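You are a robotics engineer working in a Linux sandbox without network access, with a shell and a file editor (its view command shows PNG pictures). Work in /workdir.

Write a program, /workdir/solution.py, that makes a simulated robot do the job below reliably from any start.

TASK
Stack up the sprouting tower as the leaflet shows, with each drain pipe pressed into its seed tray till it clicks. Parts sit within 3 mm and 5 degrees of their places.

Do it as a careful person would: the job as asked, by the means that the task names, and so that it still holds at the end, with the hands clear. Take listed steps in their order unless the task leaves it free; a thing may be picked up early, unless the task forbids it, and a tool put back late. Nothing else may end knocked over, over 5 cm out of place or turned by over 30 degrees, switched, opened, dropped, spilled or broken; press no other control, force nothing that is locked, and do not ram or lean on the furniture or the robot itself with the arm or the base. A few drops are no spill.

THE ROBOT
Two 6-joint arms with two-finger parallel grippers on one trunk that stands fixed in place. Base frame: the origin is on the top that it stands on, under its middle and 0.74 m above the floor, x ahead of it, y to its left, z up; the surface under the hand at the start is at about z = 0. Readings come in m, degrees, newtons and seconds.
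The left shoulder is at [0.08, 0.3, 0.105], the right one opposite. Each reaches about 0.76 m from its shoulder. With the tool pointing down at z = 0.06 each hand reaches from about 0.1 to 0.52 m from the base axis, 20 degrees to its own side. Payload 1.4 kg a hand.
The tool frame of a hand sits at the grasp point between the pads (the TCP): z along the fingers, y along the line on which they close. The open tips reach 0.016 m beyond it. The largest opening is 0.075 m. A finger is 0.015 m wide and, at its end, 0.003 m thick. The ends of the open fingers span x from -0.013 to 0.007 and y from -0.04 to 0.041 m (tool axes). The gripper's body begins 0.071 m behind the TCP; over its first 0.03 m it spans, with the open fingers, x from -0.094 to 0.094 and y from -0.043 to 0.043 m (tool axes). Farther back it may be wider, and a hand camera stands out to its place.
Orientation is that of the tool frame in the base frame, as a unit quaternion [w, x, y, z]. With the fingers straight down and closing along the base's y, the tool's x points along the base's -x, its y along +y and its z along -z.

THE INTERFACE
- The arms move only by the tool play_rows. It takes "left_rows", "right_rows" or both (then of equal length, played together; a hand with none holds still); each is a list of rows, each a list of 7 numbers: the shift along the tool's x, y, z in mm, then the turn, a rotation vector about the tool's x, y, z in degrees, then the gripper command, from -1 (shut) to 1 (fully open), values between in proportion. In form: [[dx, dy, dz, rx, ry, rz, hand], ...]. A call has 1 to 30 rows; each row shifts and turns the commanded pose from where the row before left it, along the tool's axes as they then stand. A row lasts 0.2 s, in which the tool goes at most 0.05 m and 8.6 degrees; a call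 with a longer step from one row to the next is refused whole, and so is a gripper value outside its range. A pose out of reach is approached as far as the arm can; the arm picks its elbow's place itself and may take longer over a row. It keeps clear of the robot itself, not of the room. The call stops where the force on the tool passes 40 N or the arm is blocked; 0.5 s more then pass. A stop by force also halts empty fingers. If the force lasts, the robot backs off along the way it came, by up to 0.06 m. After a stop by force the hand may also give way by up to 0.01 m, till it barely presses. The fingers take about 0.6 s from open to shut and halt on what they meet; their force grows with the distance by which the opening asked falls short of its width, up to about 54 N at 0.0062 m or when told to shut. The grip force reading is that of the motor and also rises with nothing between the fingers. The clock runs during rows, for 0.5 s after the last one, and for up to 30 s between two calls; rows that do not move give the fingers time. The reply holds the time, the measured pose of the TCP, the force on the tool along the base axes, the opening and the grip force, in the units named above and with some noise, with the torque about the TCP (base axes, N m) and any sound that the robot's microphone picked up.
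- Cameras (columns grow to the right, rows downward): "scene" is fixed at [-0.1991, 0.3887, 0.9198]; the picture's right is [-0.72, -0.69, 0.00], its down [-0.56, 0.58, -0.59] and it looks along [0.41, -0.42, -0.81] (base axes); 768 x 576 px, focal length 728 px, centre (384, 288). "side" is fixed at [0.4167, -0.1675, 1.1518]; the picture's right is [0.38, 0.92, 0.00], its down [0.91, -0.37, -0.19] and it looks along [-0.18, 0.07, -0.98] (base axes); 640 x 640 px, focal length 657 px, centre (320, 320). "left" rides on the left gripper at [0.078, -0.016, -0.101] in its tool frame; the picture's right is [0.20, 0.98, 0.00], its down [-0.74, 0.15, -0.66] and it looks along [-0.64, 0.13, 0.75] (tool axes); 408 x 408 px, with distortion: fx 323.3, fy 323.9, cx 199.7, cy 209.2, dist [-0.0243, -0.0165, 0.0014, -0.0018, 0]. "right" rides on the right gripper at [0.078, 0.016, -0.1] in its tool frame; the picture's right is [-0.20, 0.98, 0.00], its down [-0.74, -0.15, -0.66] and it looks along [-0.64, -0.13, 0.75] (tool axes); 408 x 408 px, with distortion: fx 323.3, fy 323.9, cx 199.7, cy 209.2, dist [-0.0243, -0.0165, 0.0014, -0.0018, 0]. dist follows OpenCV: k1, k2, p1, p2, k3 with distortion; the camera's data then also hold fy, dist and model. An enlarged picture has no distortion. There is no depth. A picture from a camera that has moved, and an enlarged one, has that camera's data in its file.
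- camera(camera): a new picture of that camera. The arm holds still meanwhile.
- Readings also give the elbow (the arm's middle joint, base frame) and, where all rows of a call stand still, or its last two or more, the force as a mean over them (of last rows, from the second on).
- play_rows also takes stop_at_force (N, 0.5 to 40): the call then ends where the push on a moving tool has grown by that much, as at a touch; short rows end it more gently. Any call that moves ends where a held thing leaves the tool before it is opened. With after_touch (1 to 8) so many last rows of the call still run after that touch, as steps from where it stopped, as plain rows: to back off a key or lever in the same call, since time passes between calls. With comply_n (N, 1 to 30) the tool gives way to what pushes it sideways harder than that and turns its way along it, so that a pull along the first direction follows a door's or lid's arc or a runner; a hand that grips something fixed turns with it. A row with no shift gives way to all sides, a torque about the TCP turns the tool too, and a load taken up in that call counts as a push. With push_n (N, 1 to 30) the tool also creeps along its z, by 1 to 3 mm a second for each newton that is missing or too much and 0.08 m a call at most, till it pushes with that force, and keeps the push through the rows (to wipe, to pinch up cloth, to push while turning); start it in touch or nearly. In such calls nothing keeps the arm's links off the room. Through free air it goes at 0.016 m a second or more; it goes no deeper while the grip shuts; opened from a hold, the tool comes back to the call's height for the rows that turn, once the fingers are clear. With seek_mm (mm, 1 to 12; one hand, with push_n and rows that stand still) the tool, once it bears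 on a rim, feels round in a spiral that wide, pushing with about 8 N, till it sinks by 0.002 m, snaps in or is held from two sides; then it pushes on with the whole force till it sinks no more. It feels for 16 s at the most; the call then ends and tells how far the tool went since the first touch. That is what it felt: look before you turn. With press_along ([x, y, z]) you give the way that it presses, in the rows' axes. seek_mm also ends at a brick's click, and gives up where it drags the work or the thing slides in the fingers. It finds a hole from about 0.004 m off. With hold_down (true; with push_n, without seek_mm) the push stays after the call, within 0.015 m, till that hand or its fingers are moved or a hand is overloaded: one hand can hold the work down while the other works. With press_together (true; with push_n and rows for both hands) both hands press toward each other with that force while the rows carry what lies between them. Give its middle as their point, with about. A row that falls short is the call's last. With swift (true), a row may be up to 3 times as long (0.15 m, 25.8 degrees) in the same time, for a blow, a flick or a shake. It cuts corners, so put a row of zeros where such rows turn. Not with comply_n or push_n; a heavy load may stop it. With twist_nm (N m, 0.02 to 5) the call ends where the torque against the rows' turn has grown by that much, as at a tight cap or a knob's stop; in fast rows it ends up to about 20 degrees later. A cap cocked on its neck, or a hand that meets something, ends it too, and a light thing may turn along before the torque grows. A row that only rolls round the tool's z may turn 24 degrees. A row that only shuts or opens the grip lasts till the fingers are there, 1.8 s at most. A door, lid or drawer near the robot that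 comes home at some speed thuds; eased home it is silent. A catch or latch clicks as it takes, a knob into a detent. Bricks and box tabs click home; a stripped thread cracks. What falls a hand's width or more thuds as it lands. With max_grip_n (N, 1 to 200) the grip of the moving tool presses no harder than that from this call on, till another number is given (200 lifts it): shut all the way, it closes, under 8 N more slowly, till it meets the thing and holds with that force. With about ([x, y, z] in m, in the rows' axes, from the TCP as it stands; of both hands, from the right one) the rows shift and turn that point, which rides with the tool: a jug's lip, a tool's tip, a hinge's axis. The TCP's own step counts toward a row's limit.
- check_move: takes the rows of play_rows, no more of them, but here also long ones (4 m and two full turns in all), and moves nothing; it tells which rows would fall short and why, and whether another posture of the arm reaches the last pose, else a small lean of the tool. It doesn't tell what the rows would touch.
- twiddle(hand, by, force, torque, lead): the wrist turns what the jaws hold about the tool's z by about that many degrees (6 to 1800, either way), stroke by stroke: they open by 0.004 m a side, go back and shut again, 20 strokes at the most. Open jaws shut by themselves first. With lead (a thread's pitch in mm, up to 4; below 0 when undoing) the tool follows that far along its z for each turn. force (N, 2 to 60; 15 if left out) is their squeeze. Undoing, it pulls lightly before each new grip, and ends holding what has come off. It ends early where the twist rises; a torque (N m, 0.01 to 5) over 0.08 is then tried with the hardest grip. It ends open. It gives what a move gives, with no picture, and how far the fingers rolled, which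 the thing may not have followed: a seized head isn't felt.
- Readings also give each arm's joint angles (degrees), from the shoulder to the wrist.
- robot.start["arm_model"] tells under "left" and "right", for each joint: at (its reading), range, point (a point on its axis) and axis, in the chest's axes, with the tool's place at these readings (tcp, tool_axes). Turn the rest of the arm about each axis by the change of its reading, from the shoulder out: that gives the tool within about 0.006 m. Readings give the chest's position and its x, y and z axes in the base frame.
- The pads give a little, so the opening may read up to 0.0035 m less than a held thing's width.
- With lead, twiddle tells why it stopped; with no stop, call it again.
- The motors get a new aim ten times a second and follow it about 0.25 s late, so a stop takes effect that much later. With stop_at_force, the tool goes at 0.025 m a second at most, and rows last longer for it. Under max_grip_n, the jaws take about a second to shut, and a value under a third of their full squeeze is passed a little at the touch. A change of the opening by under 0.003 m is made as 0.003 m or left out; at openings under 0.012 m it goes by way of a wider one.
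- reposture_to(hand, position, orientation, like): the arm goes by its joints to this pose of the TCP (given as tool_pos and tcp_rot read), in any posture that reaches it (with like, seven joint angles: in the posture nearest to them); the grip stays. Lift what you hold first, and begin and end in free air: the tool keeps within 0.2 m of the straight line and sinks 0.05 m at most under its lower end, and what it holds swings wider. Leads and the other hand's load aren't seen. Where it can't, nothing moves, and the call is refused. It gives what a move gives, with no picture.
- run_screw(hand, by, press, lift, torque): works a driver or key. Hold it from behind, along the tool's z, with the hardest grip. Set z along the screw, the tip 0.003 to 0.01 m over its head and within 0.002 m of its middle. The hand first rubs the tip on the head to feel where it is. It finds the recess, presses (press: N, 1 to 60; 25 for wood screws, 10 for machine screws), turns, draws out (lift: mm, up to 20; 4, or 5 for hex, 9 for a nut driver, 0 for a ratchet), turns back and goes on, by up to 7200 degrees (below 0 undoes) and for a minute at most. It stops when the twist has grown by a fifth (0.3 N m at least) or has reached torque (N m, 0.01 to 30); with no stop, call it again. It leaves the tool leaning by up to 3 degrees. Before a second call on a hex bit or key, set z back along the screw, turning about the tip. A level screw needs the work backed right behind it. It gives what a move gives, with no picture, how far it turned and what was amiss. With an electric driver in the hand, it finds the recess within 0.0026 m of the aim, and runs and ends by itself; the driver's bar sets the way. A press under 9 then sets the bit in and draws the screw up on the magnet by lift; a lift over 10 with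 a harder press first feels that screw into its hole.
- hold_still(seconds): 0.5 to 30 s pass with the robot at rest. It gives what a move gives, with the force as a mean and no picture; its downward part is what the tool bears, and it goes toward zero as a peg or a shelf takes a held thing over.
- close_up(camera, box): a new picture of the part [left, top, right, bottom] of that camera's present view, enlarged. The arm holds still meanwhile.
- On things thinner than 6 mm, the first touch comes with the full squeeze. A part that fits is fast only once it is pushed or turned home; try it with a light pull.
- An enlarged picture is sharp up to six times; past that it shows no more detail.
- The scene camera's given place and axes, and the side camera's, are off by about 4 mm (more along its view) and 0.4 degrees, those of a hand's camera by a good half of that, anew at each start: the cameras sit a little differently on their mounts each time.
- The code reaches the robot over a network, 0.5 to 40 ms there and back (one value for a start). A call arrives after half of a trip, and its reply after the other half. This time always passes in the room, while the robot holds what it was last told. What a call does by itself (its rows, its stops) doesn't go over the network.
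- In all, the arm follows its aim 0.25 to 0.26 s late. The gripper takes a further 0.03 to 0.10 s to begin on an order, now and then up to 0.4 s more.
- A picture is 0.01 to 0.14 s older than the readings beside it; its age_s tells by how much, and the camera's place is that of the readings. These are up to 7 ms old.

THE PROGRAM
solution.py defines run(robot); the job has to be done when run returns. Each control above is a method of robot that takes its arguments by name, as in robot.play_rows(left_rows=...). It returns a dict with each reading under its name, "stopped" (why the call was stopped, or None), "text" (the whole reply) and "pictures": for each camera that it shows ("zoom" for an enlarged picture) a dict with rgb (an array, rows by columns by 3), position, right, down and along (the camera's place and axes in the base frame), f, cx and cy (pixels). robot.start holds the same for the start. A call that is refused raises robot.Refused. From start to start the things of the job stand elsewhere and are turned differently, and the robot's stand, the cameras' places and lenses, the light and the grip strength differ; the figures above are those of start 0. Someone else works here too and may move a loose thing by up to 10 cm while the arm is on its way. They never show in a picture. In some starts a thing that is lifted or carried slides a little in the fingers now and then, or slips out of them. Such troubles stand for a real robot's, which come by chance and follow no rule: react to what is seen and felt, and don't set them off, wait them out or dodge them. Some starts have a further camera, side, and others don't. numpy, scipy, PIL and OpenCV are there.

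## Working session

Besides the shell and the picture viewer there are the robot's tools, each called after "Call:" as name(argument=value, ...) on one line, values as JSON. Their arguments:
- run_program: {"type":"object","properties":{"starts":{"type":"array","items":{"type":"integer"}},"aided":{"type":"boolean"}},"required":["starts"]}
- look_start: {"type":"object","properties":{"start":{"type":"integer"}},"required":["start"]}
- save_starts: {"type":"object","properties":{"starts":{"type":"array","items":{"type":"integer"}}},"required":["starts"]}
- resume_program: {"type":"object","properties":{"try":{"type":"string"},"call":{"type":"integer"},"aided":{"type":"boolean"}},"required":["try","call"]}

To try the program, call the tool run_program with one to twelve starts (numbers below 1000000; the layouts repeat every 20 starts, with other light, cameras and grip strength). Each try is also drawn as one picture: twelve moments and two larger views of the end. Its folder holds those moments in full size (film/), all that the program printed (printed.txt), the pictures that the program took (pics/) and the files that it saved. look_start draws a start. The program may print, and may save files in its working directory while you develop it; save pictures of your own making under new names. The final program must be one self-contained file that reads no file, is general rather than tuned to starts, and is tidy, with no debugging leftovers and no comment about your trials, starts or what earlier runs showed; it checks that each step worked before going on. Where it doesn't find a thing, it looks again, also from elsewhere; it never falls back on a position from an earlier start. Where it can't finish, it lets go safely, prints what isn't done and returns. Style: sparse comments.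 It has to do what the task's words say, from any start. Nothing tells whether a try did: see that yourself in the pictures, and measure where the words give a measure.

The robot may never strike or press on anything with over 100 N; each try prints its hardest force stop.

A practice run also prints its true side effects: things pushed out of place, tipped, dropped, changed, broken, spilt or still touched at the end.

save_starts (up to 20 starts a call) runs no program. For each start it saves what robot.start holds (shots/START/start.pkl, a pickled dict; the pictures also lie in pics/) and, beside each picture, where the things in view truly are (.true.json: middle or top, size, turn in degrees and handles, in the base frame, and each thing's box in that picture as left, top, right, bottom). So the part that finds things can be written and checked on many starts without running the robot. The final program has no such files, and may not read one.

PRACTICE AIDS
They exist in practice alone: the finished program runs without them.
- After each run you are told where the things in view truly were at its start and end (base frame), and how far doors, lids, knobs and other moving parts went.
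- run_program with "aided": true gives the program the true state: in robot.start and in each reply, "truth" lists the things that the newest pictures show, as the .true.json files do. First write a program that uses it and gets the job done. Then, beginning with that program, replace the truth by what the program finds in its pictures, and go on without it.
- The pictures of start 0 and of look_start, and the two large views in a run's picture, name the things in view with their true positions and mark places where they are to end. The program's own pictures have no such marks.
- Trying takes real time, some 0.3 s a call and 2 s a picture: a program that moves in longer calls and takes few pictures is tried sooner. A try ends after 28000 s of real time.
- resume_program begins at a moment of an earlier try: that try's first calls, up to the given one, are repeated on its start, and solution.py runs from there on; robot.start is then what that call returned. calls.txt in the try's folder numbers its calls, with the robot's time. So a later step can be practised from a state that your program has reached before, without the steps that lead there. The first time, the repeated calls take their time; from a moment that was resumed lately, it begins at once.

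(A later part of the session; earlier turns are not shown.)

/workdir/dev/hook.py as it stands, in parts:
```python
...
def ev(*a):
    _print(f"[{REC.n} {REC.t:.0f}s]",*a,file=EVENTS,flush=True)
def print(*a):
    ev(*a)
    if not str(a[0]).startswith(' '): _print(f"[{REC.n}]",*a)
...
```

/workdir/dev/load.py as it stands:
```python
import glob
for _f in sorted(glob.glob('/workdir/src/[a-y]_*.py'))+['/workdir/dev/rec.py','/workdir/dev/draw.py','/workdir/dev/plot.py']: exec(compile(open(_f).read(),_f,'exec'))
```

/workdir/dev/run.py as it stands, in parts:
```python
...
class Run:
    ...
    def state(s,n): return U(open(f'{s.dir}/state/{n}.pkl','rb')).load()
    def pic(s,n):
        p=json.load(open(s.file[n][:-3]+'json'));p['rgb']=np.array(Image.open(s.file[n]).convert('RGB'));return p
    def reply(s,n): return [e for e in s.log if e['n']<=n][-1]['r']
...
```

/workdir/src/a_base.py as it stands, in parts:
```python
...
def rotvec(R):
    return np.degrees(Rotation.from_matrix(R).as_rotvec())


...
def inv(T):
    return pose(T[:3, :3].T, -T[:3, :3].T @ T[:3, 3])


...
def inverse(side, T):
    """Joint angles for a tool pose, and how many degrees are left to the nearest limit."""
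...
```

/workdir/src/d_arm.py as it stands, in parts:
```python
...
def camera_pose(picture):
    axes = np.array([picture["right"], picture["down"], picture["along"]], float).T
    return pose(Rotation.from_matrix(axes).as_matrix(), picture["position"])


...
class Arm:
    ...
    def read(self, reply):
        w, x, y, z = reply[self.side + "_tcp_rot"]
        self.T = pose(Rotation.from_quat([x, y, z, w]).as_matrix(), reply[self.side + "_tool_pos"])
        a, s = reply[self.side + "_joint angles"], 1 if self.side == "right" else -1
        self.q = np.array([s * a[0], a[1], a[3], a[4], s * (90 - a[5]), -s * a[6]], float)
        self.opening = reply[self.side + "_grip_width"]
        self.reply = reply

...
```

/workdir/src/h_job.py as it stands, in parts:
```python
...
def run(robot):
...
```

Call:
run_program(starts=[20,26,21,27])

```text
start 20: the program ran to its end; ended at 646 s after 606 calls; force stops 0; side effects: sprout tray0 is still touched; picture: runs/010_start20/film.png
truly, at the start (base frame, m): sprouter basin middle [0.261, -0.133, 0.023], turned -29.0 degrees; seed tray middle [0.245, 0.259, 0.031], turned 52.0 degrees; seed mesh middle [0.387, -0.303, 0.017], turned -90.0 degrees; siphon bell middle [0.191, 0.123, 0.022], turned -147.0 degrees; seed tray middle [0.452, 0.25, 0.029], turned 93.0 degrees; seed mesh middle [0.382, -0.492, 0.017], turned -115.0 degrees; siphon bell middle [0.214, 0.073, 0.022], turned -138.0 degrees; seed tray middle [0.387, 0.043, 0.032], turned -90.0 degrees; seed mesh middle [0.172, -0.484, 0.016], turned -130.0 degrees; siphon bell middle [0.434, 0.133, 0.022], turned 91.0 degrees; sprouter lid middle [0.243, -0.303, 0.024], turned -90.0 degrees; drain pipe middle [0.21, 0.029, 0.015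], turned -40.0 degrees; drain pipe middle [0.356, 0.153, 0.015], turned -44.0 degrees; drain pipe middle [0.306, 0.014, 0.015], turned -38.0 degrees; sprouting tower mesh board middle [0.315, -0.375, 0.004], turned -90.0 degrees; sprouting tower tray board middle [0.315, 0.115, 0.009], turned -90.0 degrees
truly, at the end (base frame, m): sprouter basin middle [0.261, -0.133, 0.023], turned -29.0 degrees; seed tray middle [0.137, 0.682, 0.164], turned 123.0 degrees; seed mesh middle [0.26, -0.136, 0.059], turned -50.0 degrees; siphon bell middle [0.26, -0.136, 0.104], turned -178.0 degrees; seed tray middle [0.26, -0.136, 0.102], turned 37.0 degrees; seed mesh middle [0.382, -0.492, 0.017], turned -115.0 degrees; siphon bell middle [0.26, -0.135, 0.064], turned -167.0 degrees; seed tray middle [0.261, -0.135, 0.062], turned -90.0 degrees; seed mesh middle [0.26, -0.137, 0.099], turned -21.0 degrees; siphon bell middle [0.434, 0.133, 0.022], turned 91.0 degrees; sprouter lid middle [0.243, -0.303, 0.024], turned -90.0 degrees; drain pipe middle [0.21, 0.029, 0.015], turned -40.0 degrees; drain pipe middle [0.261, -0.135, 0.059], turned 138.0 degrees; drain pipe middle [0.26, -0.136, 0.099], turned 79.0 degrees; label feeder middle [0.276, 0.54, 0.038], turned -90.0 degrees; berry jam jar middle [0.129, 0.535, 0.022], turned -81.0 degrees
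[129] the fingers did not get round the pipe; trying again
[407] the fingers did not get round the pipe; trying again
[595] no place from which to watch the tower; trying again
[598] no place from which to watch the tower; trying again
[601] no place from which to watch the tower; trying again
[604] no place from which to watch the tower; trying again
[604] Not done: the tray
cpu 39

start 26: the program ran to its end; ended at 304 s after 319 calls; force stops 0; side effects: sprout tray0 is still touched; picture: runs/010_start26/film.png
truly, at the start (base frame, m): sprouter basin middle [0.295, -0.127, 0.023], turned -82.0 degrees; seed tray middle [0.299, 0.228, 0.032], turned -111.0 degrees; seed mesh middle [0.437, -0.303, 0.017], turned -90.0 degrees; siphon bell middle [0.239, 0.092, 0.022], turned -157.0 degrees; seed tray middle [0.496, 0.225, 0.029], turned 162.0 degrees; seed mesh middle [0.477, -0.459, 0.017], turned 145.0 degrees; siphon bell middle [0.26, 0.043, 0.022], turned -90.0 degrees; seed tray middle [0.437, 0.043, 0.032], turned -90.0 degrees; seed mesh middle [0.278, -0.513, 0.017], turned -47.0 degrees; siphon bell middle [0.26, -0.001, 0.022], turned -90.0 degrees; sprouter lid middle [0.283, -0.344, 0.024], turned -106.0 degrees; drain pipe middle [0.32, 0.087, 0.022], turned -90.0 degrees; drain pipe middle [0.32, 0.043, 0.022], turned -90.0 degrees; drain pipe middle [0.351, -0.009, 0.015], turned -32.0 degrees; sprouting tower mesh board middle [0.365, -0.375, 0.004], turned -90.0 degrees; sprouting tower tray board middle [0.365, 0.115, 0.009], turned -90.0 degrees
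truly, at the end (base frame, m): sprouter basin middle [0.295, -0.127, 0.023], turned -82.0 degrees; seed tray middle [-0.014, 0.699, 0.161], turned 10.0 degrees; seed mesh middle [0.294, -0.13, 0.059], turned -49.0 degrees; siphon bell middle [0.239, 0.092, 0.022], turned -157.0 degrees; seed tray middle [0.496, 0.225, 0.029], turned 162.0 degrees; seed mesh middle [0.477, -0.459, 0.017], turned 145.0 degrees; siphon bell middle [0.26, 0.043, 0.022], turned -90.0 degrees; seed tray middle [0.294, -0.128, 0.062], turned -111.0 degrees; seed mesh middle [0.278, -0.513, 0.017], turned -47.0 degrees; siphon bell middle [0.294, -0.129, 0.064], turned -110.0 degrees; sprouter lid middle [0.283, -0.344, 0.024], turned -106.0 degrees; drain pipe middle [0.32, 0.087, 0.022], turned -90.0 degrees; drain pipe middle [0.294, -0.128, 0.059], turned -139.0 degrees; drain pipe middle [0.351, -0.009, 0.016], turned -32.0 degrees; berry jam jar middle [0.179, 0.535, 0.022], turned -81.0 degrees; address label middle [0.3, 0.54, 0.075], turned -90.0 degrees
[230] the bell did not go down to its seat; trying again
[250] the bell did not go down to its seat; trying again
[308] no place from which to watch the tower; trying again
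[311] no place from which to watch the tower; trying again
[314] no place from which to watch the tower; trying again
[317] no place from which to watch the tower; trying again
[317] Not done: the tray
cpu 27

start 21: the program ran to its end; ended at 93 s after 77 calls; force stops 0; side effects: sprout tray2 is still touched; picture: runs/010_start21/film.png
truly, at the start (base frame, m): sprouter basin middle [0.286, -0.124, 0.023], turned -90.0 degrees; seed tray middle [0.248, 0.21, 0.031], turned -18.0 degrees; seed mesh middle [0.411, -0.3, 0.017], turned -90.0 degrees; siphon bell middle [0.281, 0.089, 0.022], turned -176.0 degrees; seed tray middle [0.496, 0.255, 0.029], turned -10.0 degrees; seed mesh middle [0.39, -0.453, 0.017], turned -174.0 degrees; siphon bell middle [0.202, 0.085, 0.013], turned 79.0 degrees; seed tray middle [0.437, 0.043, 0.032], turned -90.0 degrees; seed mesh middle [0.224, -0.516, 0.016], turned 57.0 degrees; siphon bell middle [0.272, -0.009, 0.022], turned 148.0 degrees; sprouter lid middle [0.223, -0.294, 0.024], turned -54.0 degrees; drain pipe middle [0.35, 0.031, 0.015], turned 156.0 degrees; drain pipe middle [0.287, 0.052, 0.015], turned 149.0 degrees; drain pipe middle [0.32, -0.001, 0.022], turned -90.0 degrees; sprouting tower mesh board middle [0.339, -0.372, 0.004], turned -90.0 degrees; sprouting tower tray board middle [0.365, 0.115, 0.009], turned -90.0 degrees
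truly, at the end (base frame, m): sprouter basin middle [0.286, -0.124, 0.023], turned -90.0 degrees; seed tray middle [0.248, 0.21, 0.031], turned -18.0 degrees; seed mesh middle [0.411, -0.3, 0.017], turned -90.0 degrees; siphon bell middle [0.281, 0.089, 0.022], turned -176.0 degrees; seed tray middle [0.496, 0.255, 0.029], turned -10.0 degrees; seed mesh middle [0.39, -0.453, 0.017], turned -174.0 degrees; siphon bell middle [0.202, 0.085, 0.013], turned 79.0 degrees; seed tray middle [0.073, 0.532, 0.168], turned 22.0 degrees; seed mesh middle [0.224, -0.516, 0.016], turned 57.0 degrees; siphon bell middle [0.272, -0.009, 0.022], turned 148.0 degrees; sprouter lid middle [0.223, -0.294, 0.024], turned -54.0 degrees; drain pipe middle [0.35, 0.031, 0.015], turned 156.0 degrees; drain pipe middle [0.287, 0.052, 0.015], turned 149.0 degrees; drain pipe middle [0.32, -0.001, 0.022], turned -90.0 degrees; pepper relish jar middle [0.097, 0.535, 0.022], turned -99.0 degrees; berry jam jar middle [0.179, 0.535, 0.022], turned -81.0 degrees
[66] no place from which to watch the tower; trying again
[69] no place from which to watch the tower; trying again
[72] no place from which to watch the tower; trying again
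[75] no place from which to watch the tower; trying again
[75] Not done: the tray
cpu 15

start 27: the program ran to its end; ended at 388 s after 394 calls; force stops 0; side effects: none; picture: runs/010_start27/film.png
truly, at the start (base frame, m): sprouter basin middle [0.339, -0.11, 0.023], turned -88.0 degrees; seed tray middle [0.27, 0.186, 0.032], turned -107.0 degrees; seed mesh middle [0.423, -0.293, 0.017], turned -87.0 degrees; siphon bell middle [0.26, 0.087, 0.022], turned -90.0 degrees; seed tray middle [0.476, 0.223, 0.03], turned -64.0 degrees; seed mesh middle [0.428, -0.467, 0.017], turned -91.0 degrees; siphon bell middle [0.26, 0.043, 0.022], turned -90.0 degrees; seed tray middle [0.437, 0.043, 0.032], turned -90.0 degrees; seed mesh middle [0.238, -0.491, 0.017], turned -104.0 degrees; siphon bell middle [0.196, 0.065, 0.013], turned 82.0 degrees; sprouter lid middle [0.28, -0.3, 0.024], turned -87.0 degrees; drain pipe middle [0.32, 0.087, 0.022], turned -90.0 degrees; drain pipe middle [0.337, 0.032, 0.015], turned -62.0 degrees; drain pipe middle [0.32, -0.001, 0.022], turned -90.0 degrees; sprouting tower mesh board middle [0.355, -0.368, 0.004], turned -87.0 degrees; sprouting tower tray board middle [0.365, 0.115, 0.009], turned -90.0 degrees
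truly, at the end (base frame, m): sprouter basin middle [0.339, -0.11, 0.023], turned -88.0 degrees; seed tray middle [0.34, -0.109, 0.102], turned -148.0 degrees; seed mesh middle [0.423, -0.293, 0.017], turned -87.0 degrees; siphon bell middle [0.26, 0.087, 0.022], turned -90.0 degrees; seed tray middle [0.476, 0.223, 0.03], turned -64.0 degrees; seed mesh middle [0.428, -0.467, 0.017], turned -91.0 degrees; siphon bell middle [0.338, -0.11, 0.064], turned -119.0 degrees; seed tray middle [0.339, -0.11, 0.062], turned -81.0 degrees; seed mesh middle [0.338, -0.109, 0.059], turned -24.0 degrees; siphon bell middle [0.196, 0.065, 0.013], turned 82.0 degrees; sprouter lid middle [0.28, -0.3, 0.024], turned -87.0 degrees; drain pipe middle [0.32, 0.087, 0.022], turned -90.0 degrees; drain pipe middle [0.337, 0.032, 0.015], turned -62.0 degrees; drain pipe middle [0.339, -0.11, 0.059], turned -131.0 degrees; sprouting tower mesh board middle [0.355, -0.368, 0.004], turned -87.0 degrees
[116] the pipe has gone from its place; trying again
[127] the pipe has gone from its place; trying again
[306] the tray did not go down to its seat; trying again
[352] the pipe has gone from its place; trying again
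[366] no way to get at a pipe; trying again
[381] no way to get at a pipe; trying again
[392] the pipe has gone from its place; trying again
[392] Not done: the pipe
cpu 61
```

View /workdir/runs/010_start20/film.png

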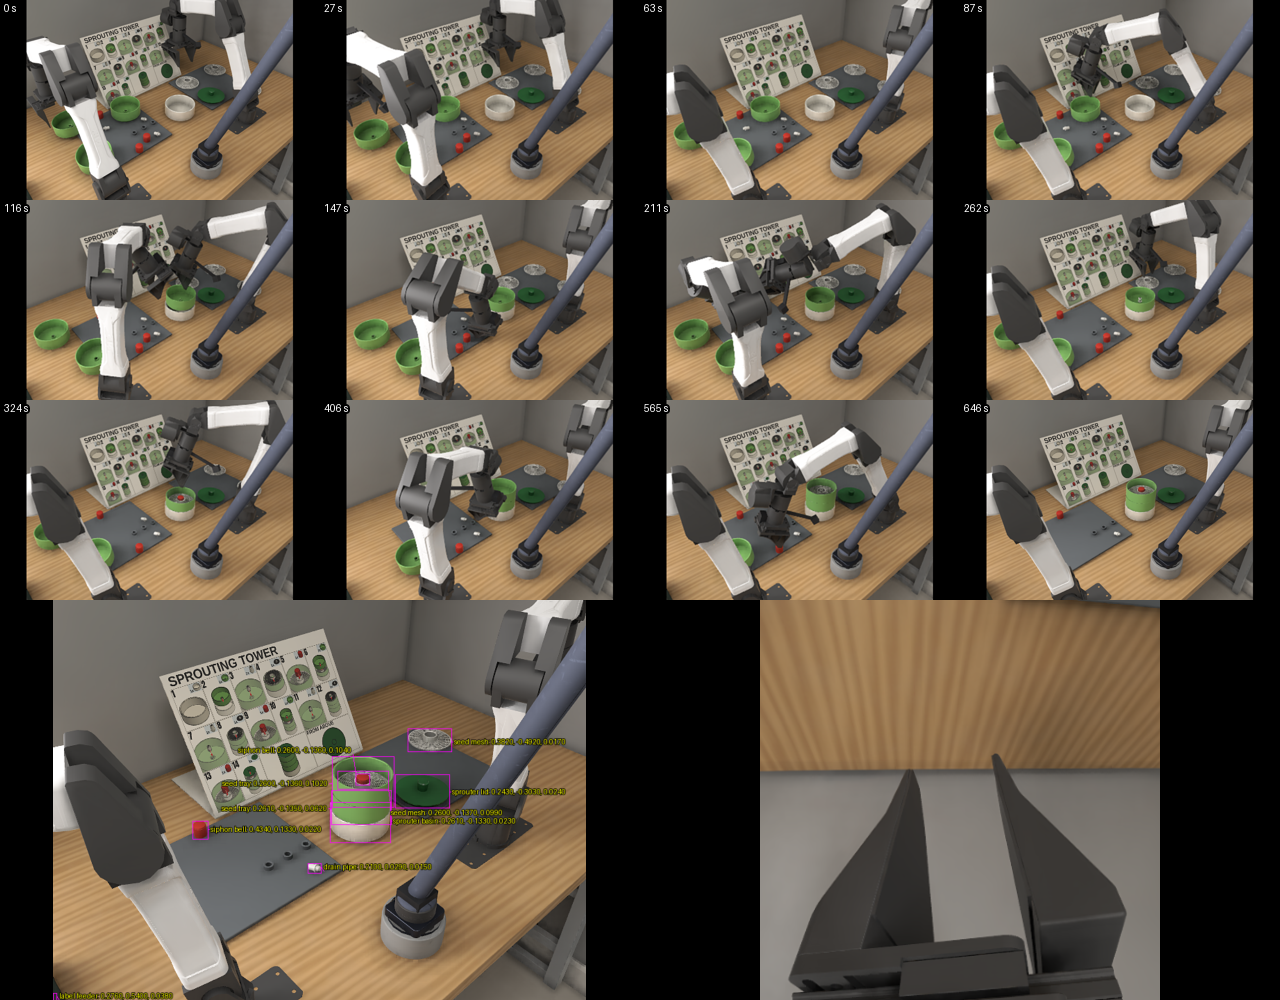

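```bash
cd /workdir && cat > ev.sh <<'EOF'
#!/bin/sh
# ev.sh RUN FROM TO [f]   events between two call numbers; f = with fits
awk -v a=$2 -v b=$3 '{n=substr($1,2)+0; if(n>=a&&n<=b)print}' /workdir/runs/$1/events.txt | if [ "$4" = f ]; then grep -v '> travel\|CHECKP\|back_off'; else grep -v '> travel\|  fit \|CHECKP\|back_off\|MAP'; fi | cut -c1-${W:-200}
EOF
chmod +x ev.sh; ./ev.sh 010_start20 0 600 | grep -v '  press\|> sight\|> survey\|> choose'
```

```text
[2 1s] > calibrate left
[19 32s] > calibrate right
[55 63s] < survey None cpu 7.8
[57 63s] < choose (tray@[0.369 0.045 0.032]/0,6 right hold6) cpu 0.3
[62 82s] < sight tray@[0.385 0.045 0.034]/1,-90 cpu 0.2
[63 83s] > close_in right tray@[0.385 0.045 0.034]/1,-90
[79 97s] > place right
[80 101s] > post left right
[89 113s]    align 3.2 9.7 0.6
[96 117s]    align 1.0 3.4 0.3
[99 119s]    seated 1.1 -0.2 0.4
[102 123s]    inspect tray 0.76 1.1 -0.1 0.5
[104 123s] < choose (pipe@[0.195 0.029 0.016]/99,22 left hold17) cpu 0.4
[111 136s] < sight pipe@[0.212 0.036 0.017]/100,23 cpu 0.4
[112 137s] > close_in left pipe@[0.212 0.036 0.017]/100,23
[129 149s] the fingers did not get round the pipe; trying again
[133 152s] < choose (pipe@[0.34  0.152 0.015]/99,-104 left hold17) cpu 0.4
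[139 166s] < sight pipe@[0.358 0.156 0.015]/99,-103 cpu 0.5
[140 168s] > close_in left pipe@[0.358 0.156 0.015]/99,-103
[161 185s] > hand_over left
[161 185s] > meeting left right
[161 185s] < meeting ([ -2.271  -6.862 115.455  54.263 -48.465  67.226] hold3 [0.024 0.003 0.01 ]) cpu 0.3
[169 201s] > close_in right pipe@[0.314 0.129 0.189]/60,-134
[193 219s] < hand_over right cpu 1.1
[193 219s] > place right
[200 231s]    align 1.2 9.4 0.5
[208 236s]    align 1.2 3.9 0.7
[212 238s]    align 0.9 4.0 0.6
[216 240s]    align 1.5 3.9 0.9
[219 241s]    align 0.3 4.0 0.5
[222 243s]    before press [0.7 1.4 0.2]
[227 249s] SOUND heard: snap
[230 250s]    seated 0.7 0.1 0.4
[234 254s]    inspect pipe 0.71 0.6 0.6 0.2
[236 254s] < choose (mesh@[ 0.369 -0.297  0.018]/1,-27 right hold2) cpu 0.2
[240 260s] < sight mesh@[ 0.388 -0.304  0.016]/1,-83 cpu 0.2
[241 260s] > close_in right mesh@[ 0.388 -0.304  0.016]/1,-83
[251 270s] > place right
[255 275s]    align 1.0 11.2 0.1
[259 278s]    align 0.5 4.6 0.8
[261 282s]    seated 0.7 0.2 0.4
[264 286s]    inspect mesh 0.79 0.7 -0.6 0.1
[266 286s] < choose (bell@[0.198 0.074 0.022]/0,88 right hold2) cpu 0.2
[271 291s] < sight bell@[0.214 0.077 0.021]/1,-76 cpu 0.4
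[272 292s] > close_in right bell@[0.214 0.077 0.021]/1,-76
[289 307s] > place right
[295 312s]    align 3.9 10.0 0.8
[303 317s]    align 0.7 2.4 0.5
[306 320s]    seated 1.5 5.1 0.1
[310 324s]    inspect bell 0.72 0.6 -1.9 0.4
[312 324s] < choose (tray@[0.428 0.321 0.024]/0,49 left hold9) cpu 0.2
[318 339s] < sight tray@[0.446 0.318 0.02 ]/1,48 cpu 0.2
[319 340s] > close_in left tray@[0.446 0.318 0.02 ]/1,48
[329 349s] > place left
[330 355s] > post right left
[339 367s]    align 3.6 7.8 0.6
[347 372s]    align 2.1 0.6 1.0
[352 375s]    align 2.0 2.3 0.7
[357 377s]    align 1.8 2.9 0.3
[364 382s]    align 2.5 2.6 0.4
[368 383s]    align 2.6 2.5 0.6
[371 385s]    seated 2.8 -0.8 0.4
[374 389s]    inspect tray 0.67 2.6 -1.1 0.8
[376 389s] < choose (pipe@[0.198 0.031 0.016]/100,23 left hold17) cpu 0.3
[383 406s] < sight pipe@[0.21  0.036 0.017]/100,23 cpu 0.4
[384 407s] > close_in left pipe@[0.21  0.036 0.017]/100,23
[407 424s] the fingers did not get round the pipe; trying again
[410 426s] < choose (pipe@[0.289 0.016 0.016]/99,23 left hold17) cpu 0.2
[415 430s] < sight pipe@[0.308 0.022 0.016]/100,25 cpu 0.4
[416 432s] > close_in left pipe@[0.308 0.022 0.016]/100,25
[430 444s] > hand_over left
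[430 444s] > meeting left right
[430 444s] < meeting ([ -2.046  -6.328 114.924  54.812 -48.875  65.473] hold3 [0.024 0.001 0.014]) cpu 0.2
[439 467s] > close_in right pipe@[0.319 0.126 0.196]/61,-135
[454 480s] < hand_over right cpu 0.8
[454 480s] > place right
[461 492s]    align 1.7 11.7 0.2
[469 497s]    align 0.6 2.9 0.6
[472 499s]    before press [1.2 1.5 0.3]
[477 505s] SOUND heard: snap
[480 506s]    seated 0.8 0.2 0.7
[484 510s]    inspect pipe 0.70 0.7 0.5 0.3
[486 510s] < choose (mesh@[ 0.155 -0.479  0.016]/8,-179 right hold2) cpu 0.1
[491 520s] < sight mesh@[ 0.173 -0.486  0.018]/8,177 cpu 0.1
[492 521s] > close_in right mesh@[ 0.173 -0.486  0.018]/8,177
[503 532s] > place right
[508 541s]    align 2.0 11.5 0.6
[512 544s]    align 0.6 4.2 1.3
[514 548s]    seated 0.7 0.3 0.3
[517 552s]    inspect mesh 0.79 0.6 -0.6 0.1
[519 552s] < choose (bell@[0.176 0.123 0.022]/0,79 right hold2) cpu 0.1
[524 556s] < sight bell@[0.19  0.127 0.023]/2,-66 cpu 0.3
[525 558s] > close_in right bell@[0.19  0.127 0.023]/2,-66
[551 578s] > place right
[557 584s]    align 2.7 15.3 1.6
[565 589s]    align 0.9 6.3 1.2
[568 592s]    seated 1.0 6.3 0.2
[572 596s]    inspect bell 0.71 0.6 -1.9 0.6
[574 596s] < choose (tray@[0.23  0.261 0.031]/8,90 left hold8) cpu 0.2
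[580 612s] < sight tray@[0.245 0.26  0.026]/9,85 cpu 0.2
[581 613s] > close_in left tray@[0.245 0.26  0.026]/9,85
[594 625s] > place left
[595 630s] > post right left
[595 630s] no place from which to watch the tower; trying again
[597 630s] > place left
[598 632s] > post right left
[598 632s] no place from which to watch the tower; trying again
[600 632s] > place left
```

```bash
cd /workdir && ./ev.sh 010_start20 104 130 f; ./ev.sh 010_start20 383 408 f; cat > /tmp/t.py <<'EOF'
exec(open('/workdir/dev/run.py').read())
R=Run('010_start20')
for e in R.log:
    if 112<=e['n']<=130: r=e['r']; print(e['n'],e['call'],len(e['args'].get('left_rows',[])),r['left_tool_pos'],np.round(np.array(r['left_joint angles'])[[0,1,3,4,5,6]],1),r['left_ft_force'])
EOF
python3 /tmp/t.py; ls runs/010_start20/fit | awk '$1>"0110"&&$1<"0131"'
```

```text
[104 123s] > choose pipe
[104 123s] < choose (pipe@[0.195 0.029 0.016]/99,22 left hold17) cpu 0.4
[109 136s] > sight left pipe@[0.209 0.033 0.016]/99,22
[111 136s]      fit sight pipe 0.83 n253 d0.32 moved [0. 0. 0.] 0.0
[111 136s] < sight pipe@[0.212 0.036 0.017]/100,23 cpu 0.4
[112 137s] > close_in left pipe@[0.212 0.036 0.017]/100,23
[114 139s]      fit close_in pipe 0.83 n250 d0.26 moved [ 0.9 -0.4 -1.4] 0.7
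[117 141s]      fit close_in pipe 0.82 n248 d0.25 moved [-0.2  0.  -0.1] 0.1
[121 145s]      fit close_in pipe 0.81 n246 d0.23 moved [ 0.  -0.9  0. ] 0.6
[123 146s]      fit close_in pipe 0.82 n245 d0.23 moved [-0.7 -0.3 -0.2] 0.4
[129 149s]      fit close_in pipe 0.82 n245 d0.23 moved [ 0.9  0.9 -0.1] 0.2
[129 149s] the fingers did not get round the pipe; trying again
[130 152s] > survey (pipe) <function Job.fetch.
[383 406s]      fit sight pipe 0.83 n251 d0.33 moved [0. 0. 0.] 0.0
[383 406s] < sight pipe@[0.21  0.036 0.017]/100,23 cpu 0.4
[384 407s] > close_in left pipe@[0.21  0.036 0.017]/100,23
[386 409s]      fit close_in pipe 0.82 n249 d0.26 moved [ 2.5 -0.  -1.4] 0.3
[389 411s]      fit close_in pipe 0.83 n248 d0.25 moved [-0.2  0.1  0.1] 0.2
[396 417s]      fit close_in pipe 0.81 n246 d0.23 moved [ 0.6 -0.3 -0.7] 0.3
[402 421s]      fit close_in pipe 0.84 n245 d0.23 moved [0.2 0.1 0.6] 0.2
[407 424s]      fit close_in pipe 0.82 n245 d0.23 moved [-1.1 -1.   0.1] 0.4
[407 424s] the fingers did not get round the pipe; trying again
[408 426s] > survey (pipe) <function Job.fetch.
112 play_rows 1 [0.2022, 0.0309, 0.1034] [ 66.5  -1.6 110.8  61.5  82.9 -90.4] [4.3, -4.9, 2.4]
113 play_rows 7 [0.2058, 0.0366, 0.061] [ 65.   -0.8 119.8  51.4  82.  -90.1] [-0.8, -2.0, 3.4]
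115 play_rows 3 [0.207, 0.0348, 0.0479] [ 64.5   0.3 121.9  48.1  81.3 -90.5] [-0.4, 0.2, 2.8]
116 play_rows 1 [0.206, 0.0345, 0.0482] [ 64.5   0.3 121.8  48.1  81.1 -90.2] [-0.1, -0.2, -0.2]
118 play_rows 5 [0.2041, 0.035, 0.0285] [ 64.8   1.7 125.1  43.6  81.  -90.7] [1.2, 0.6, 3.5]
119 play_rows 1 [0.2051, 0.0347, 0.0289] [ 64.9   1.7 125.1  43.3  81.5 -89.9] [-0.3, 3.4, 0.7]
120 play_rows 1 [0.2058, 0.035, 0.0287] [ 64.9   1.8 125.1  43.3  81.7 -90.1] [-0.2, 2.8, 1.0]
122 play_rows 1 [0.2058, 0.0338, 0.0286] [ 64.8   1.8 125.1  43.3  81.4 -90.8] [-0.9, 1.1, -0.2]
124 play_rows 1 [0.2053, 0.032, 0.0289] [ 64.9   1.8 125.1  42.9  81.1 -90.7] [0.5, 0.4, 0.2]
125 play_rows 1 [0.2058, 0.0352, 0.0275] [ 64.7   2.  125.1  43.4  81.4 -90.6] [-1.1, 2.9, 0.8]
126 play_rows 1 [0.2053, 0.035, 0.0276] [ 64.6   2.  125.1  43.5  81.1 -90.6] [-1.5, 1.0, -0.4]
127 play_rows 1 [0.2064, 0.032, 0.028] [ 64.7   2.  125.1  42.7  81.  -90.6] [0.4, -1.3, 1.3]
128 play_rows 1 [0.2052, 0.0349, 0.0273] [ 64.7   2.  125.1  43.5  81.1 -90.7] [-0.3, 1.1, -1.4]
130 play_rows 10 [0.2061, 0.0361, 0.0944] [ 64.5  -1.8 113.   59.8  81.3 -91.1] [0.4, 0.0, -3.5]
0111_pipe.jpg
0114_pipe.jpg
0117_pipe.jpg
0121_pipe.jpg
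0123_pipe.jpg
0129_pipe.jpg
```

```bash
cd /workdir && ./ev.sh 010_start20 335 375 f | cut -c1-110; cat > /tmp/t.py <<'EOF'
exec(open('/workdir/dev/run.py').read())
R=Run('010_start20')
for e in R.log:
    if 335<=e['n']<=372 and 'left_rows' in e['args']: r=e['r']; print(e['n'],len(e['args'].get('left_rows',[])),r['left_tool_pos'],np.round(np.array(r['left_joint angles'])[[0,1,3,4,5,6]],1),r['left_ft_force'])
last=None
for f in R.fits:
    if 335<=f['n'][0]<=374 and f['caller'] in('watch','inspect') and f['plain']: print(f['n'],np.round(f['out'].origin*1e3,1),np.round(f['out'].axis,3),np.round(R.views[f['n'][0]][0][:3,3],3))
EOF
python3 /tmp/t.py
```

```text
[335 366s]      fit watch tray 0.27 n300 d0.75 moved [-4.8  4.5 -0.2] 2.3
[335 366s]      fit watch tray 0.46 n316 d0.60 moved [-1.2 -0.   0.5] 2.6
[335 366s]      fit watch tray 0.27 n300 d0.75 moved [-4.8  4.5 -0.1] 2.3
[335 366s]      fit watch tray 0.46 n316 d0.60 moved [-1.3 -0.   0.5] 2.7
[335 366s]      fit watch tray 0.50 n313 d0.49 moved [-2.9  3.2 -5.7] 1.0
[335 366s]      fit watch tray 0.61 n313 d0.43 moved [-0. -0. -0.] 0.0
[335 366s]      fit watch tray 0.50 n313 d0.49 moved [-2.9  3.2 -5.7] 1.0
[335 366s]      fit watch tray 0.61 n313 d0.43 moved [-0. -0.  0.] 0.0
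[336 366s]      fit watch tray 0.52 n316 d0.38 moved [ 0. -0.  0.] 0.1
[336 366s]      fit watch tray 0.63 n315 d0.32 moved [-0.1 -0.1  0. ] 0.0
[336 366s]      fit watch tray 0.60 n185 d0.52 moved [-0.6  0.1  0.3] 0.3
[338 367s]      fit check_load tray 0.73 n163 d0.42 moved [-0.2  1.  -0.6] 0.1
[339 367s]      fit watch tray 0.49 n320 d0.38 moved [-0.5 -0.7  0.3] 0.1
[339 367s]      fit watch tray 0.62 n318 d0.31 moved [-0.2 -0.1  0.1] 0.0
[339 367s]      fit watch tray 0.62 n162 d0.58 moved [-0.4  0.1  0.2] 0.4
[339 367s]    align 3.6 7.8 0.6
[346 372s]      fit check_load tray 0.73 n163 d0.42 moved [-0.3  0.9 -0.4] 0.1
[347 372s]      fit watch tray 0.52 n340 d0.35 moved [-1.6 -0.2 -1.5] 0.3
[347 372s]      fit watch tray 0.64 n340 d0.29 moved [-0.4 -0.2  0.2] 0.1
[347 372s]      fit watch tray 0.64 n145 d0.61 moved [-0.3 -0.1  0.1] 0.4
[347 372s]    align 2.1 0.6 1.0
[351 375s]      fit check_load tray 0.71 n163 d0.42 moved [-0.3  1.3 -0.5] 0.1
[352 375s]      fit watch tray 0.49 n328 d0.38 moved [-0.5 -0.2  0.1] 0.1
[352 375s]      fit watch tray 0.61 n327 d0.30 moved [-0.3 -0.2  0.2] 0.0
[352 375s]      fit watch tray 0.67 n155 d0.59 moved [-0.  -0.2  0.2] 0.1
[352 375s]    align 2.0 2.3 0.7
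[356 377s]      fit check_load tray 0.72 n163 d0.43 moved [-0.2  1.1 -0.5] 0.0
[357 377s]      fit watch tray 0.49 n330 d0.37 moved [ 0.2  0.2 -0.1] 0.0
[357 377s]      fit watch tray 0.62 n329 d0.30 moved [-0.3 -0.2  0.1] 0.1
[357 377s]      fit watch tray 0.65 n158 d0.58 moved [-0.   0.  -0.2] 0.1
[357 377s]    align 1.8 2.9 0.3
[363 382s]      fit check_load tray 0.73 n163 d0.43 moved [-0.3  1.2 -0.3] 0.1
[364 382s]      fit watch tray 0.49 n322 d0.38 moved [1.1 0.4 0. ] 0.2
[364 382s]      fit watch tray 0.61 n322 d0.31 moved [-0.2 -0.1  0.1] 0.0
[364 382s]      fit watch tray 0.62 n159 d0.58 moved [-0.1  0.   0.1] 0.1
[364 382s]    align 2.5 2.6 0.4
[367 383s]      fit check_load tray 0.73 n165 d0.42 moved [-0.3  1.7 -0.6] 0.0
[368 383s]      fit watch tray 0.50 n322 d0.38 moved [ 0.1  0.8 -0.2] 0.2
[368 383s]      fit watch tray 0.62 n322 d0.30 moved [-0.3 -0.2  0.1] 0.1
[368 383s]      fit watch tray 0.62 n160 d0.57 moved [-0.1 -0.   0.1] 0.1
[368 383s]    align 2.6 2.5 0.6
[370 385s]      fit check_load tray 0.70 n165 d0.39 moved [-0.   0.  -0.2] 0.4
[371 385s]      fit watch tray 0.59 n273 d0.44 moved [ 1.6  1.2 -0.1] 0.2
[371 385s]      fit watch tray 0.67 n273 d0.36 moved [0. 0. 0.] 0.0
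[371 385s]      fit watch tray 0.64 n117 d0.62 moved [ 0.   0.  -0.1] 0.1
[371 385s]    seated 2.8 -0.8 0.4
[374 389s]      fit inspect tray 0.62 n102 d0.75 moved [ 0.  -0.1 -0.1] 0.2
[374 389s]      fit inspect tray 0.67 n306 d0.35 moved [ 2.1 -0.8 -1.1] 0.8
[374 389s]    inspect tray 0.67 2.6 -1.1 0.8
[374 389s] MAP (lid@[ 0.228 -0.299  0.024]/1,-13 mesh@[ 0.364 -0.484  0.018]/1,-29 bell@[0.414 0.134 0.021]/0,
[374 389s] > survey (pipe) <function Job.fetch.
337 2 [0.305, -0.1007, 0.143] [57.9 28.9 65.8 57.5 88.  -1.2] [-0.1, -0.1, 1.7]
340 2 [0.306, -0.0989, 0.1354] [57.7 28.8 67.5 56.4 87.7 -1.7] [2.5, -4.8, 2.4]
341 1 [0.306, -0.0991, 0.1356] [57.7 28.8 67.5 56.3 87.8 -1.6] [-0.2, -0.6, -2.2]
342 1 [0.3065, -0.0999, 0.136] [57.8 28.8 67.5 56.  87.9 -1.3] [0.5, -1.3, -0.5]
343 1 [0.3066, -0.1014, 0.1366] [57.8 28.8 67.5 55.7 87.9 -1.4] [0.5, -1.1, -1.7]
344 1 [0.3079, -0.1006, 0.1368] [57.7 28.7 67.5 55.7 88.3 -1.1] [2.2, -3.1, -1.1]
345 1 [0.3075, -0.1007, 0.1369] [57.7 28.7 67.5 55.8 88.1 -0.8] [2.1, -3.5, -1.8]
348 2 [0.3107, -0.1023, 0.1394] [57.3 28.5 67.5 54.9 87.4 -1.7] [4.9, -9.0, 2.7]
349 1 [0.3084, -0.1001, 0.1377] [57.4 28.6 67.5 55.7 87.5 -1.5] [-0.4, 0.0, -1.3]
350 1 [0.3092, -0.1, 0.1384] [57.4 28.6 67.5 55.7 87.6 -1.4] [1.8, -2.0, -0.3]
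353 1 [0.3094, -0.1025, 0.1393] [57.5 28.5 67.5 55.1 87.6 -1.5] [2.2, -2.9, -0.1]
354 1 [0.31, -0.1002, 0.1381] [57.1 28.6 67.5 55.6 87.1 -1.9] [-0.7, 0.0, -2.3]
355 1 [0.3104, -0.0997, 0.1385] [57.1 28.6 67.5 55.6 87.1 -1.7] [1.2, -1.2, -1.8]
358 1 [0.3102, -0.1016, 0.1389] [57.1 28.6 67.5 55.3 86.8 -1.5] [-1.5, 1.2, -1.7]
359 1 [0.3104, -0.0993, 0.1381] [57.1 28.6 67.5 55.7 87.3 -1.6] [-1.5, 0.6, -2.4]
360 1 [0.309, -0.0989, 0.1376] [57.1 28.6 67.4 56.  87.1 -1.6] [-1.9, 3.0, -2.2]
361 1 [0.3114, -0.1006, 0.1386] [57.1 28.6 67.5 55.3 87.3 -1.6] [0.2, 0.2, 0.2]
362 1 [0.3098, -0.0996, 0.1379] [57.1 28.6 67.4 55.8 87.1 -1.6] [-0.9, -0.7, -0.7]
365 1 [0.31, -0.1017, 0.1389] [57.1 28.6 67.4 55.2 86.7 -1.5] [-0.5, -0.6, -0.2]
366 1 [0.3096, -0.1004, 0.1383] [57.2 28.6 67.4 55.6 87.2 -1.6] [-1.9, 2.9, -2.1]
369 6 [0.3098, -0.1021, 0.1268] [57.4 27.9 71.5 51.5 87.7 -0.9] [5.2, -6.8, 4.2]
372 1 [0.3098, -0.1024, 0.1269] [57.4 27.9 71.5 51.4 87.6 -0.9] [4.6, -6.3, 2.0]
[335] [ 256.  -128.5   38. ] [ 0.008 -0.016  1.   ] [ 0.044 -0.224  0.241]
[335] [ 255.9 -128.5   38. ] [ 0.009 -0.016  1.   ] [ 0.044 -0.224  0.241]
[335] [ 257.3 -126.3  102.5] [-0.001 -0.027  1.   ] [ 0.044 -0.224  0.241]
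[335] [ 257.3 -126.3  102.5] [-0.001 -0.027  1.   ] [ 0.044 -0.224  0.241]
[336] [ 257.3 -126.3  102.5] [-0.002 -0.028  1.   ] [ 0.044 -0.224  0.241]
[336] [ 255.4 -128.3   38.3] [ 0.012 -0.02   1.   ] [ 0.044 -0.224  0.241]
[339] [ 252.7 -127.5   94.3] [ 0.02  -0.031  0.999] [ 0.044 -0.224  0.241]
[339] [ 254.8 -128.2   38.4] [ 0.018 -0.02   1.   ] [ 0.044 -0.224  0.241]
[347] [ 253.6 -128.4   87.2] [ 0.02  -0.032  0.999] [ 0.044 -0.224  0.24 ]
[347] [ 254.4 -128.4   38.5] [ 0.023 -0.015  1.   ] [ 0.044 -0.224  0.24 ]
[352] [ 254.2 -127.7   89.1] [ 0.023 -0.025  0.999] [ 0.044 -0.224  0.24 ]
[352] [ 254.4 -128.6   38.7] [ 0.022 -0.014  1.   ] [ 0.044 -0.224  0.24 ]
[357] [ 255.  -127.6   89.4] [ 0.025 -0.02   0.999] [ 0.044 -0.224  0.24 ]
[357] [ 254.4 -128.5   38.5] [ 0.022 -0.015  1.   ] [ 0.044 -0.224  0.24 ]
[364] [ 255.1 -126.9   89.3] [ 0.027 -0.022  0.999] [ 0.044 -0.224  0.24 ]
[364] [ 254.4 -128.5   38.6] [ 0.022 -0.017  1.   ] [ 0.044 -0.224  0.24 ]
[368] [ 254.8 -126.8   89.2] [ 0.028 -0.022  0.999] [ 0.044 -0.224  0.24 ]
[368] [ 254.3 -128.5   38.7] [ 0.02  -0.016  1.   ] [ 0.044 -0.224  0.24 ]
[371] [ 257.8 -129.9   77.8] [ 0.019 -0.007  1.   ] [ 0.044 -0.224  0.24 ]
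[371] [ 254.3 -128.6   38.6] [ 0.02  -0.013  1.   ] [ 0.044 -0.224  0.24 ]
[374] [ 254.4 -128.7   38.5] [ 0.021 -0.011  1.   ] [ 0.044 -0.224  0.239]
[374] [ 257.6 -130.1   77.4] [ 0.009 -0.003  1.   ] [ 0.044 -0.224  0.239]
```

```bash
cd /workdir && cat > /tmp/t.py <<'EOF'
exec(open('/workdir/dev/run.py').read())
R=Run('010_start20')
job=R.state(329)
arm=job.left
lo,hi=340,368
for n in range(lo,hi):
    if n in R.file:
        p=R.pic(n)
        if np.linalg.norm(np.array(p['position'])-[0.044,-0.224,0.24])>0.02:
            T=camera_pose(p)@inv(arm.given_mount); print(n,'   pic',np.round(T[:3,3]*1e3,1),np.round(inverse('left',T)[0],2))
    else:
        e=[e for e in R.log if e['n']==n][0]; arm.read(e['r']); print(n,len(e['args']['left_rows']),'    ',np.round(arm.T[:3,3]*1e3,1),np.round(inverse('left',arm.T)[0],2),e['r']['time_s'],np.round(e['args']['left_rows'][0][:6],1))
EOF
python3 /tmp/t.py
```

```text
340 2      [306.  -98.9 135.4] [-57.7   28.77  67.58  56.27  -2.24  -1.64] 368.5 [-2.2  6.9 -8.2 -0.  -1.8  1.2]
341 1      [306.  -99.1 135.6] [-57.71  28.82  67.45  56.34  -2.23  -1.63] 369.3 [-6.  -1.1 -3.5 -0.7 -0.9 -0.1]
342 1      [306.5 -99.9 136. ] [-57.71  28.78  67.5   56.06  -2.14  -1.28] 370.0 [-2.3  2.2 -1.3 -1.1 -0.6 -1.3]
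343 1      [ 306.6 -101.4  136.6] [-57.83  28.75  67.53  55.71  -2.1   -1.48] 370.8 [-1.8 -1.9 -1.1  0.9 -0.5  2. ]
344 1      [ 307.9 -100.6  136.8] [-57.73  28.75  67.47  55.76  -1.78  -1.14] 371.5 [ 4.8  1.6 -2.4 -1.2  1.1 -2.3]
345 1      [ 307.5 -100.7  136.9] [-57.72  28.77  67.42  55.83  -1.87  -0.87] 372.3 [-0.2 -4.7 -0.4  1.8 -0.  -0.1]
346    pic [307.1 -99.7 136.5] [-57.7   28.4   68.07  55.48  -1.85  -0.83]
348 2      [ 310.7 -102.3  139.4] [-57.34  28.43  67.7   54.8   -2.54  -1.75] 373.4 [-6.8  5.7  0.3  0.5 -1.6  1.6]
349 1      [ 308.4 -100.1  137.7] [-57.41  28.55  67.62  55.64  -2.51  -1.43] 374.2 [15.3 -1.4  8.  -0.8  3.9 -1.6]
350 1      [ 309.2 -100.   138.4] [-57.38  28.63  67.36  55.79  -2.34  -1.35] 375.0 [-13.4   3.   -9.5  -1.2  -3.6   1. ]
351    pic [308.9 -98.6 138. ] [-57.31  28.21  68.09  55.43  -2.37  -1.4 ]
353 1      [ 309.4 -102.5  139.3] [-57.5   28.57  67.43  55.17  -2.43  -1.47] 375.9 [-1.5 -2.1  0.9  1.  -0.4  0.9]
354 1      [ 310.  -100.2  138.1] [-57.16  28.69  67.36  55.65  -2.9   -1.9 ] 376.7 [14.8  1.1  7.5  1.3  3.7 -0.6]
355 1      [310.4 -99.7 138.5] [-57.1   28.55  67.51  55.56  -2.84  -1.82] 377.4 [-8.2  1.7 -9.7 -2.1 -2.3 -1.5]
356    pic [310.1 -98.5 138. ] [-57.05  28.24  68.09  55.31  -2.81  -1.71]
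358 1      [ 310.2 -101.6  138.9] [-57.1   28.71  67.25  55.43  -3.21  -1.62] 378.5 [-0.8 -5.7 12.   2.4  0.1  1. ]
359 1      [310.4 -99.3 138.1] [-57.09  28.61  67.47  55.68  -2.74  -1.59] 379.3 [10.   6.4 -2.2 -2.3  2.4 -0.3]
360 1      [309.  -98.9 137.6] [-57.16  28.67  67.39  56.02  -2.87  -1.55] 380.0 [-9.1 -5.7  1.4  2.  -2.2  0.2]
361 1      [ 311.4 -100.6  138.6] [-57.1   28.67  67.37  55.38  -2.67  -1.59] 380.8 [-1.4  6.2 -0.3 -2.1 -0.3  0. ]
362 1      [309.8 -99.6 137.9] [-57.1   28.76  67.24  55.91  -2.96  -1.64] 381.5 [ 9.7 -6.4 -1.6  2.2  2.3 -0.1]
363    pic [309.4 -98.2 137.6] [-57.06  28.31  68.01  55.53  -2.9   -1.58]
365 1      [ 310.  -101.7  138.9] [-57.11  28.54  67.57  55.14  -3.25  -1.59] 382.5 [-10.3  -0.5   1.2   0.2  -2.4   0.2]
366 1      [ 309.6 -100.4  138.3] [-57.22  28.7   67.3   55.72  -2.8   -1.55] 383.3 [ 9.1  5.4 -1.9 -2.   2.2 -0.2]
367    pic [309.2 -98.6 137.8] [-57.15  28.3   68.01  55.46  -2.76  -1.55]
```

```bash
cd /workdir && cat > /tmp/t.py <<'EOF'
exec(open('/workdir/dev/run.py').read())
for name,st in (('010_start20',329),('010_start27',None)):
  R=Run(name)
  job=R.state(st or sorted(int(f[:-4]) for f in os.listdir(R.dir+'/state'))[0])
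  for arm in job.arms:
    print(arm.side,np.round(arm.given_mount[:3,3]*1e3,1),np.round(arm.mount[:3,3]*1e3,1))
    D=[]
    for n in R.file:
        p=json.load(open(R.file[n][:-3]+'json'))
        if n<3: continue
        arm.read(R.reply(n)); T=camera_pose(p)@inv(arm.given_mount); d=inv(arm.T)@T
        if np.linalg.norm(d[:3,3])<0.01: D.append([n,*d[:3,3]*1e3,*rotvec(d[:3,:3])])
    D=np.array(D); print(len(D),np.round(np.median(D[:,1:],0),2),np.round(D[:,1:].std(0),2))
    if name=='010_start20' and arm.side=='left': print(np.round(D[::3],1))
EOF
python3 /tmp/t.py
```

```text
left [ 77.7 -15.8 -99.9] [ 80.1 -16.8 -99.3]
69 [ 1.02 -0.36  0.07  0.    0.   -0.05] [0.71 0.57 0.23 0.06 0.08 0.05]
[[  4.   -0.4   0.1   0.1   0.   -0.1  -0. ]
 [  8.   -0.4  -0.4   0.3   0.   -0.1   0. ]
 [ 13.    0.    0.    0.2   0.   -0.1  -0.1]
 [ 85.    1.9  -0.1  -0.6  -0.1   0.1  -0. ]
 [ 96.    1.8  -0.2  -0.3  -0.1   0.   -0.1]
 [109.    1.1  -0.8   0.2  -0.    0.1  -0. ]
 [114.    1.1  -0.4  -0.   -0.1   0.   -0. ]
 [123.    1.1  -1.2   0.1  -0.   -0.    0.1]
 [138.    0.   -0.8   0.2   0.   -0.   -0. ]
 [146.   -0.3  -0.7   0.1  -0.    0.   -0.1]
 [161.   -0.3  -0.6   0.3   0.    0.   -0.1]
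 [318.    0.8   0.1   0.3   0.1  -0.1  -0.1]
 [326.    0.3   0.6  -0.1  -0.   -0.   -0.1]
 [338.    1.2   0.3   0.   -0.   -0.1  -0.1]
 [356.    1.3   0.4  -0.1  -0.1   0.   -0.1]
 [370.    0.8   0.1  -0.1   0.   -0.   -0. ]
 [383.    1.   -1.1  -0.1   0.    0.1  -0.1]
 [396.    1.3  -1.1   0.4   0.1  -0.   -0. ]
 [413.    1.1  -1.   -0.    0.    0.1  -0. ]
 [418.    1.3  -0.8   0.1   0.    0.1  -0.1]
 [427.    1.2  -0.5  -0.1  -0.1   0.1  -0.1]
 [579.    0.6   0.2   0.3  -0.   -0.1  -0. ]
 [588.    0.5   0.5   0.3  -0.   -0.2  -0. ]]
right [  77.5   15.8 -100. ] [ 80.6  16.7 -99.4]
129 [ 0.43 -0.24  0.08  0.09  0.1   0.03] [0.29 0.4  0.23 0.06 0.05 0.05]
left [ 78.1 -17.  -99.8] [ 79.4 -15.4 -99.9]
26 [ 0.3   0.73  0.47 -0.04 -0.01  0.06] [0.37 0.39 0.23 0.07 0.08 0.06]
right [  78.9   15.7 -100.1] [  78.3   15.7 -101.6]
93 [ 0.15  0.59 -0.24  0.08  0.07  0.03] [0.26 0.44 0.19 0.07 0.06 0.04]
```

```bash
cd /workdir && cat runs/010_start20/pics/$(ls runs/010_start20/pics | grep json | sed -n 30p); echo; grep -n "close_up\|camera(" dev/rig.py dev/p*.py | head; ls runs/006_start0 runs/005_start0; sed -n 100,104p runs/010_start20/calls.txt | cut -c1-200
```

```text
{"position": [-0.3592, 0.4885, 0.7003], "right": [-0.6478, -0.7618, 0.0], "down": [-0.4536, 0.3857, -0.8034], "along": [0.612, -0.5204, -0.5955], "f": 4747.6, "cx": -6.0, "cy": 228.0, "age_s": 0.106}
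dev/rig.py:41:        r=s.robot.camera(camera=cam) if box is None else s.robot.close_up(camera=cam,box=[int(round(v)) for v in box])
dev/p1.py:27:    t=time.time();r=robot.camera(camera='right');print(r.keys(),r['text'],time.time()-t)
dev/p1.py:28:    t=time.time();r=robot.close_up(camera='right',box=[100,100,300,300]);print(r.keys(),r['text'],time.time()-t,{k:(v if k!='rgb' else v.shape) for k,v in r['pictures']['zoom'].items()})
dev/p1.py:29:    t=time.time();r=robot.close_up(camera='right',box=[0,0,408,408]);print(r.keys(),r['text'],time.time()-t,{k:(v if k!='rgb' else v.shape) for k,v in r['pictures']['zoom'].items()})
dev/p1.py:30:    t=time.time();r=robot.close_up(camera='right',box=[100,100,300,150]);print(r.keys(),r['text'],time.time()-t,{k:(v if k!='rgb' else v.shape) for k,v in r['pictures']['zoom'].items()})
runs/005_start0:
calls.txt
film
film.png
log.pkl
pics
printed.txt
solution.py

runs/006_start0:
calls.txt
film
film.png
log.pkl
pics
printed.txt
solution.py
100 120.5 s play_rows
101 123.0 s play_rows
102 123.0 s close_up
103 123.1 s close_up
104 123.3 s close_up
```

```bash
cd /workdir && grep -h "dict_keys" runs/00[2-3]*/printed.txt | cut -c1-330 | tail -5; cat > /tmp/t.py <<'EOF'
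exec(open('/workdir/dev/run.py').read())
R=Run('010_start20')
job=R.state(329); arm=job.left
# bias between readings and camera pose, against time for an arm that stands still
for n in list(range(196,236,3))+list(range(240,312,8)):
    e=R.reply(n); arm.read(e); print(n,np.round(arm.T[:3,3]*1e3,1),end=' | ')
EOF
python3 /tmp/t.py
```

```text
dict_keys(['stopped', 'text', 'time_s', 'left_tool_pos', 'left_tcp_rot', 'left_ft_force', 'left_mean force', 'left_torque', 'left_grip_width', 'left_gripper_force', 'left_joint angles', 'left_elbow', 'right_tool_pos', 'right_tcp_rot', 'right_ft_force', 'right_mean force', 'right_torque', 'right_grip_width', 'right_gripper_force'
dict_keys(['stopped', 'text', 'taken', 'pictures']) taken 0.8289504051208496
dict_keys(['stopped', 'text', '2.03 times; it has an f, cx and cy of its own', 'pictures']) 2.03 times; it has an f, cx and cy of its own 0.607621431350708 {'position': array([ 0.2403, -0.278 ,  0.2222]), 'right': array([0.213 , 0.9771, 0.0098]), 'down': array([ 0.7496, -0.1698,  0.6397]), 'along': array([ 0.6267, -0.1289, -0.76
dict_keys(['stopped', 'text', '0.96 times; it has an f, cx and cy of its own', 'pictures']) 0.96 times; it has an f, cx and cy of its own 0.510596513748169 {'position': array([ 0.2403, -0.278 ,  0.2222]), 'right': array([0.213 , 0.9771, 0.0098]), 'down': array([ 0.7496, -0.1698,  0.6397]), 'along': array([ 0.6267, -0.1289, -0.76
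dict_keys(['stopped', 'text', '2.03 times; it has an f, cx and cy of its own', 'pictures']) 2.03 times; it has an f, cx and cy of its own 0.5154197216033936 {'position': array([ 0.2403, -0.278 ,  0.2222]), 'right': array([0.213 , 0.9771, 0.0098]), 'down': array([ 0.7496, -0.1698,  0.6397]), 'along': array([ 0.6267, -0.1289, -0.7
196 [191.3 658.2 191. ] | 199 [191.2 658.3 191.1] | 202 [191.  658.4 191.3] | 205 [190.9 658.5 191.4] | 208 [190.9 658.6 191.4] | 211 [190.8 658.7 191.5] | 214 [190.7 658.8 191.6] | 217 [191.  658.8 191.5] | 220 [190.9 658.9 191.6] | 223 [190.9 659.  191.6] | 226 [190.8 659.2 191.7] | 229 [190.7 659.3 191.7] | 232 [190.4 659.3 191.8] | 235 [190.4 659.3 191.8] | 240 [190.3 659.5 191.9] | 248 [190.2 659.7 191.9] | 256 [190.  660.2 192. ] | 264 [189.9 660.4 192. ] | 272 [189.8 660.6 192. ] | 280 [189.8 660.7 191.9] | 288 [189.6 660.8 191.7] | 296 [189.5 660.9 191.7] | 304 [189.4 660.9 191.6] | 
```

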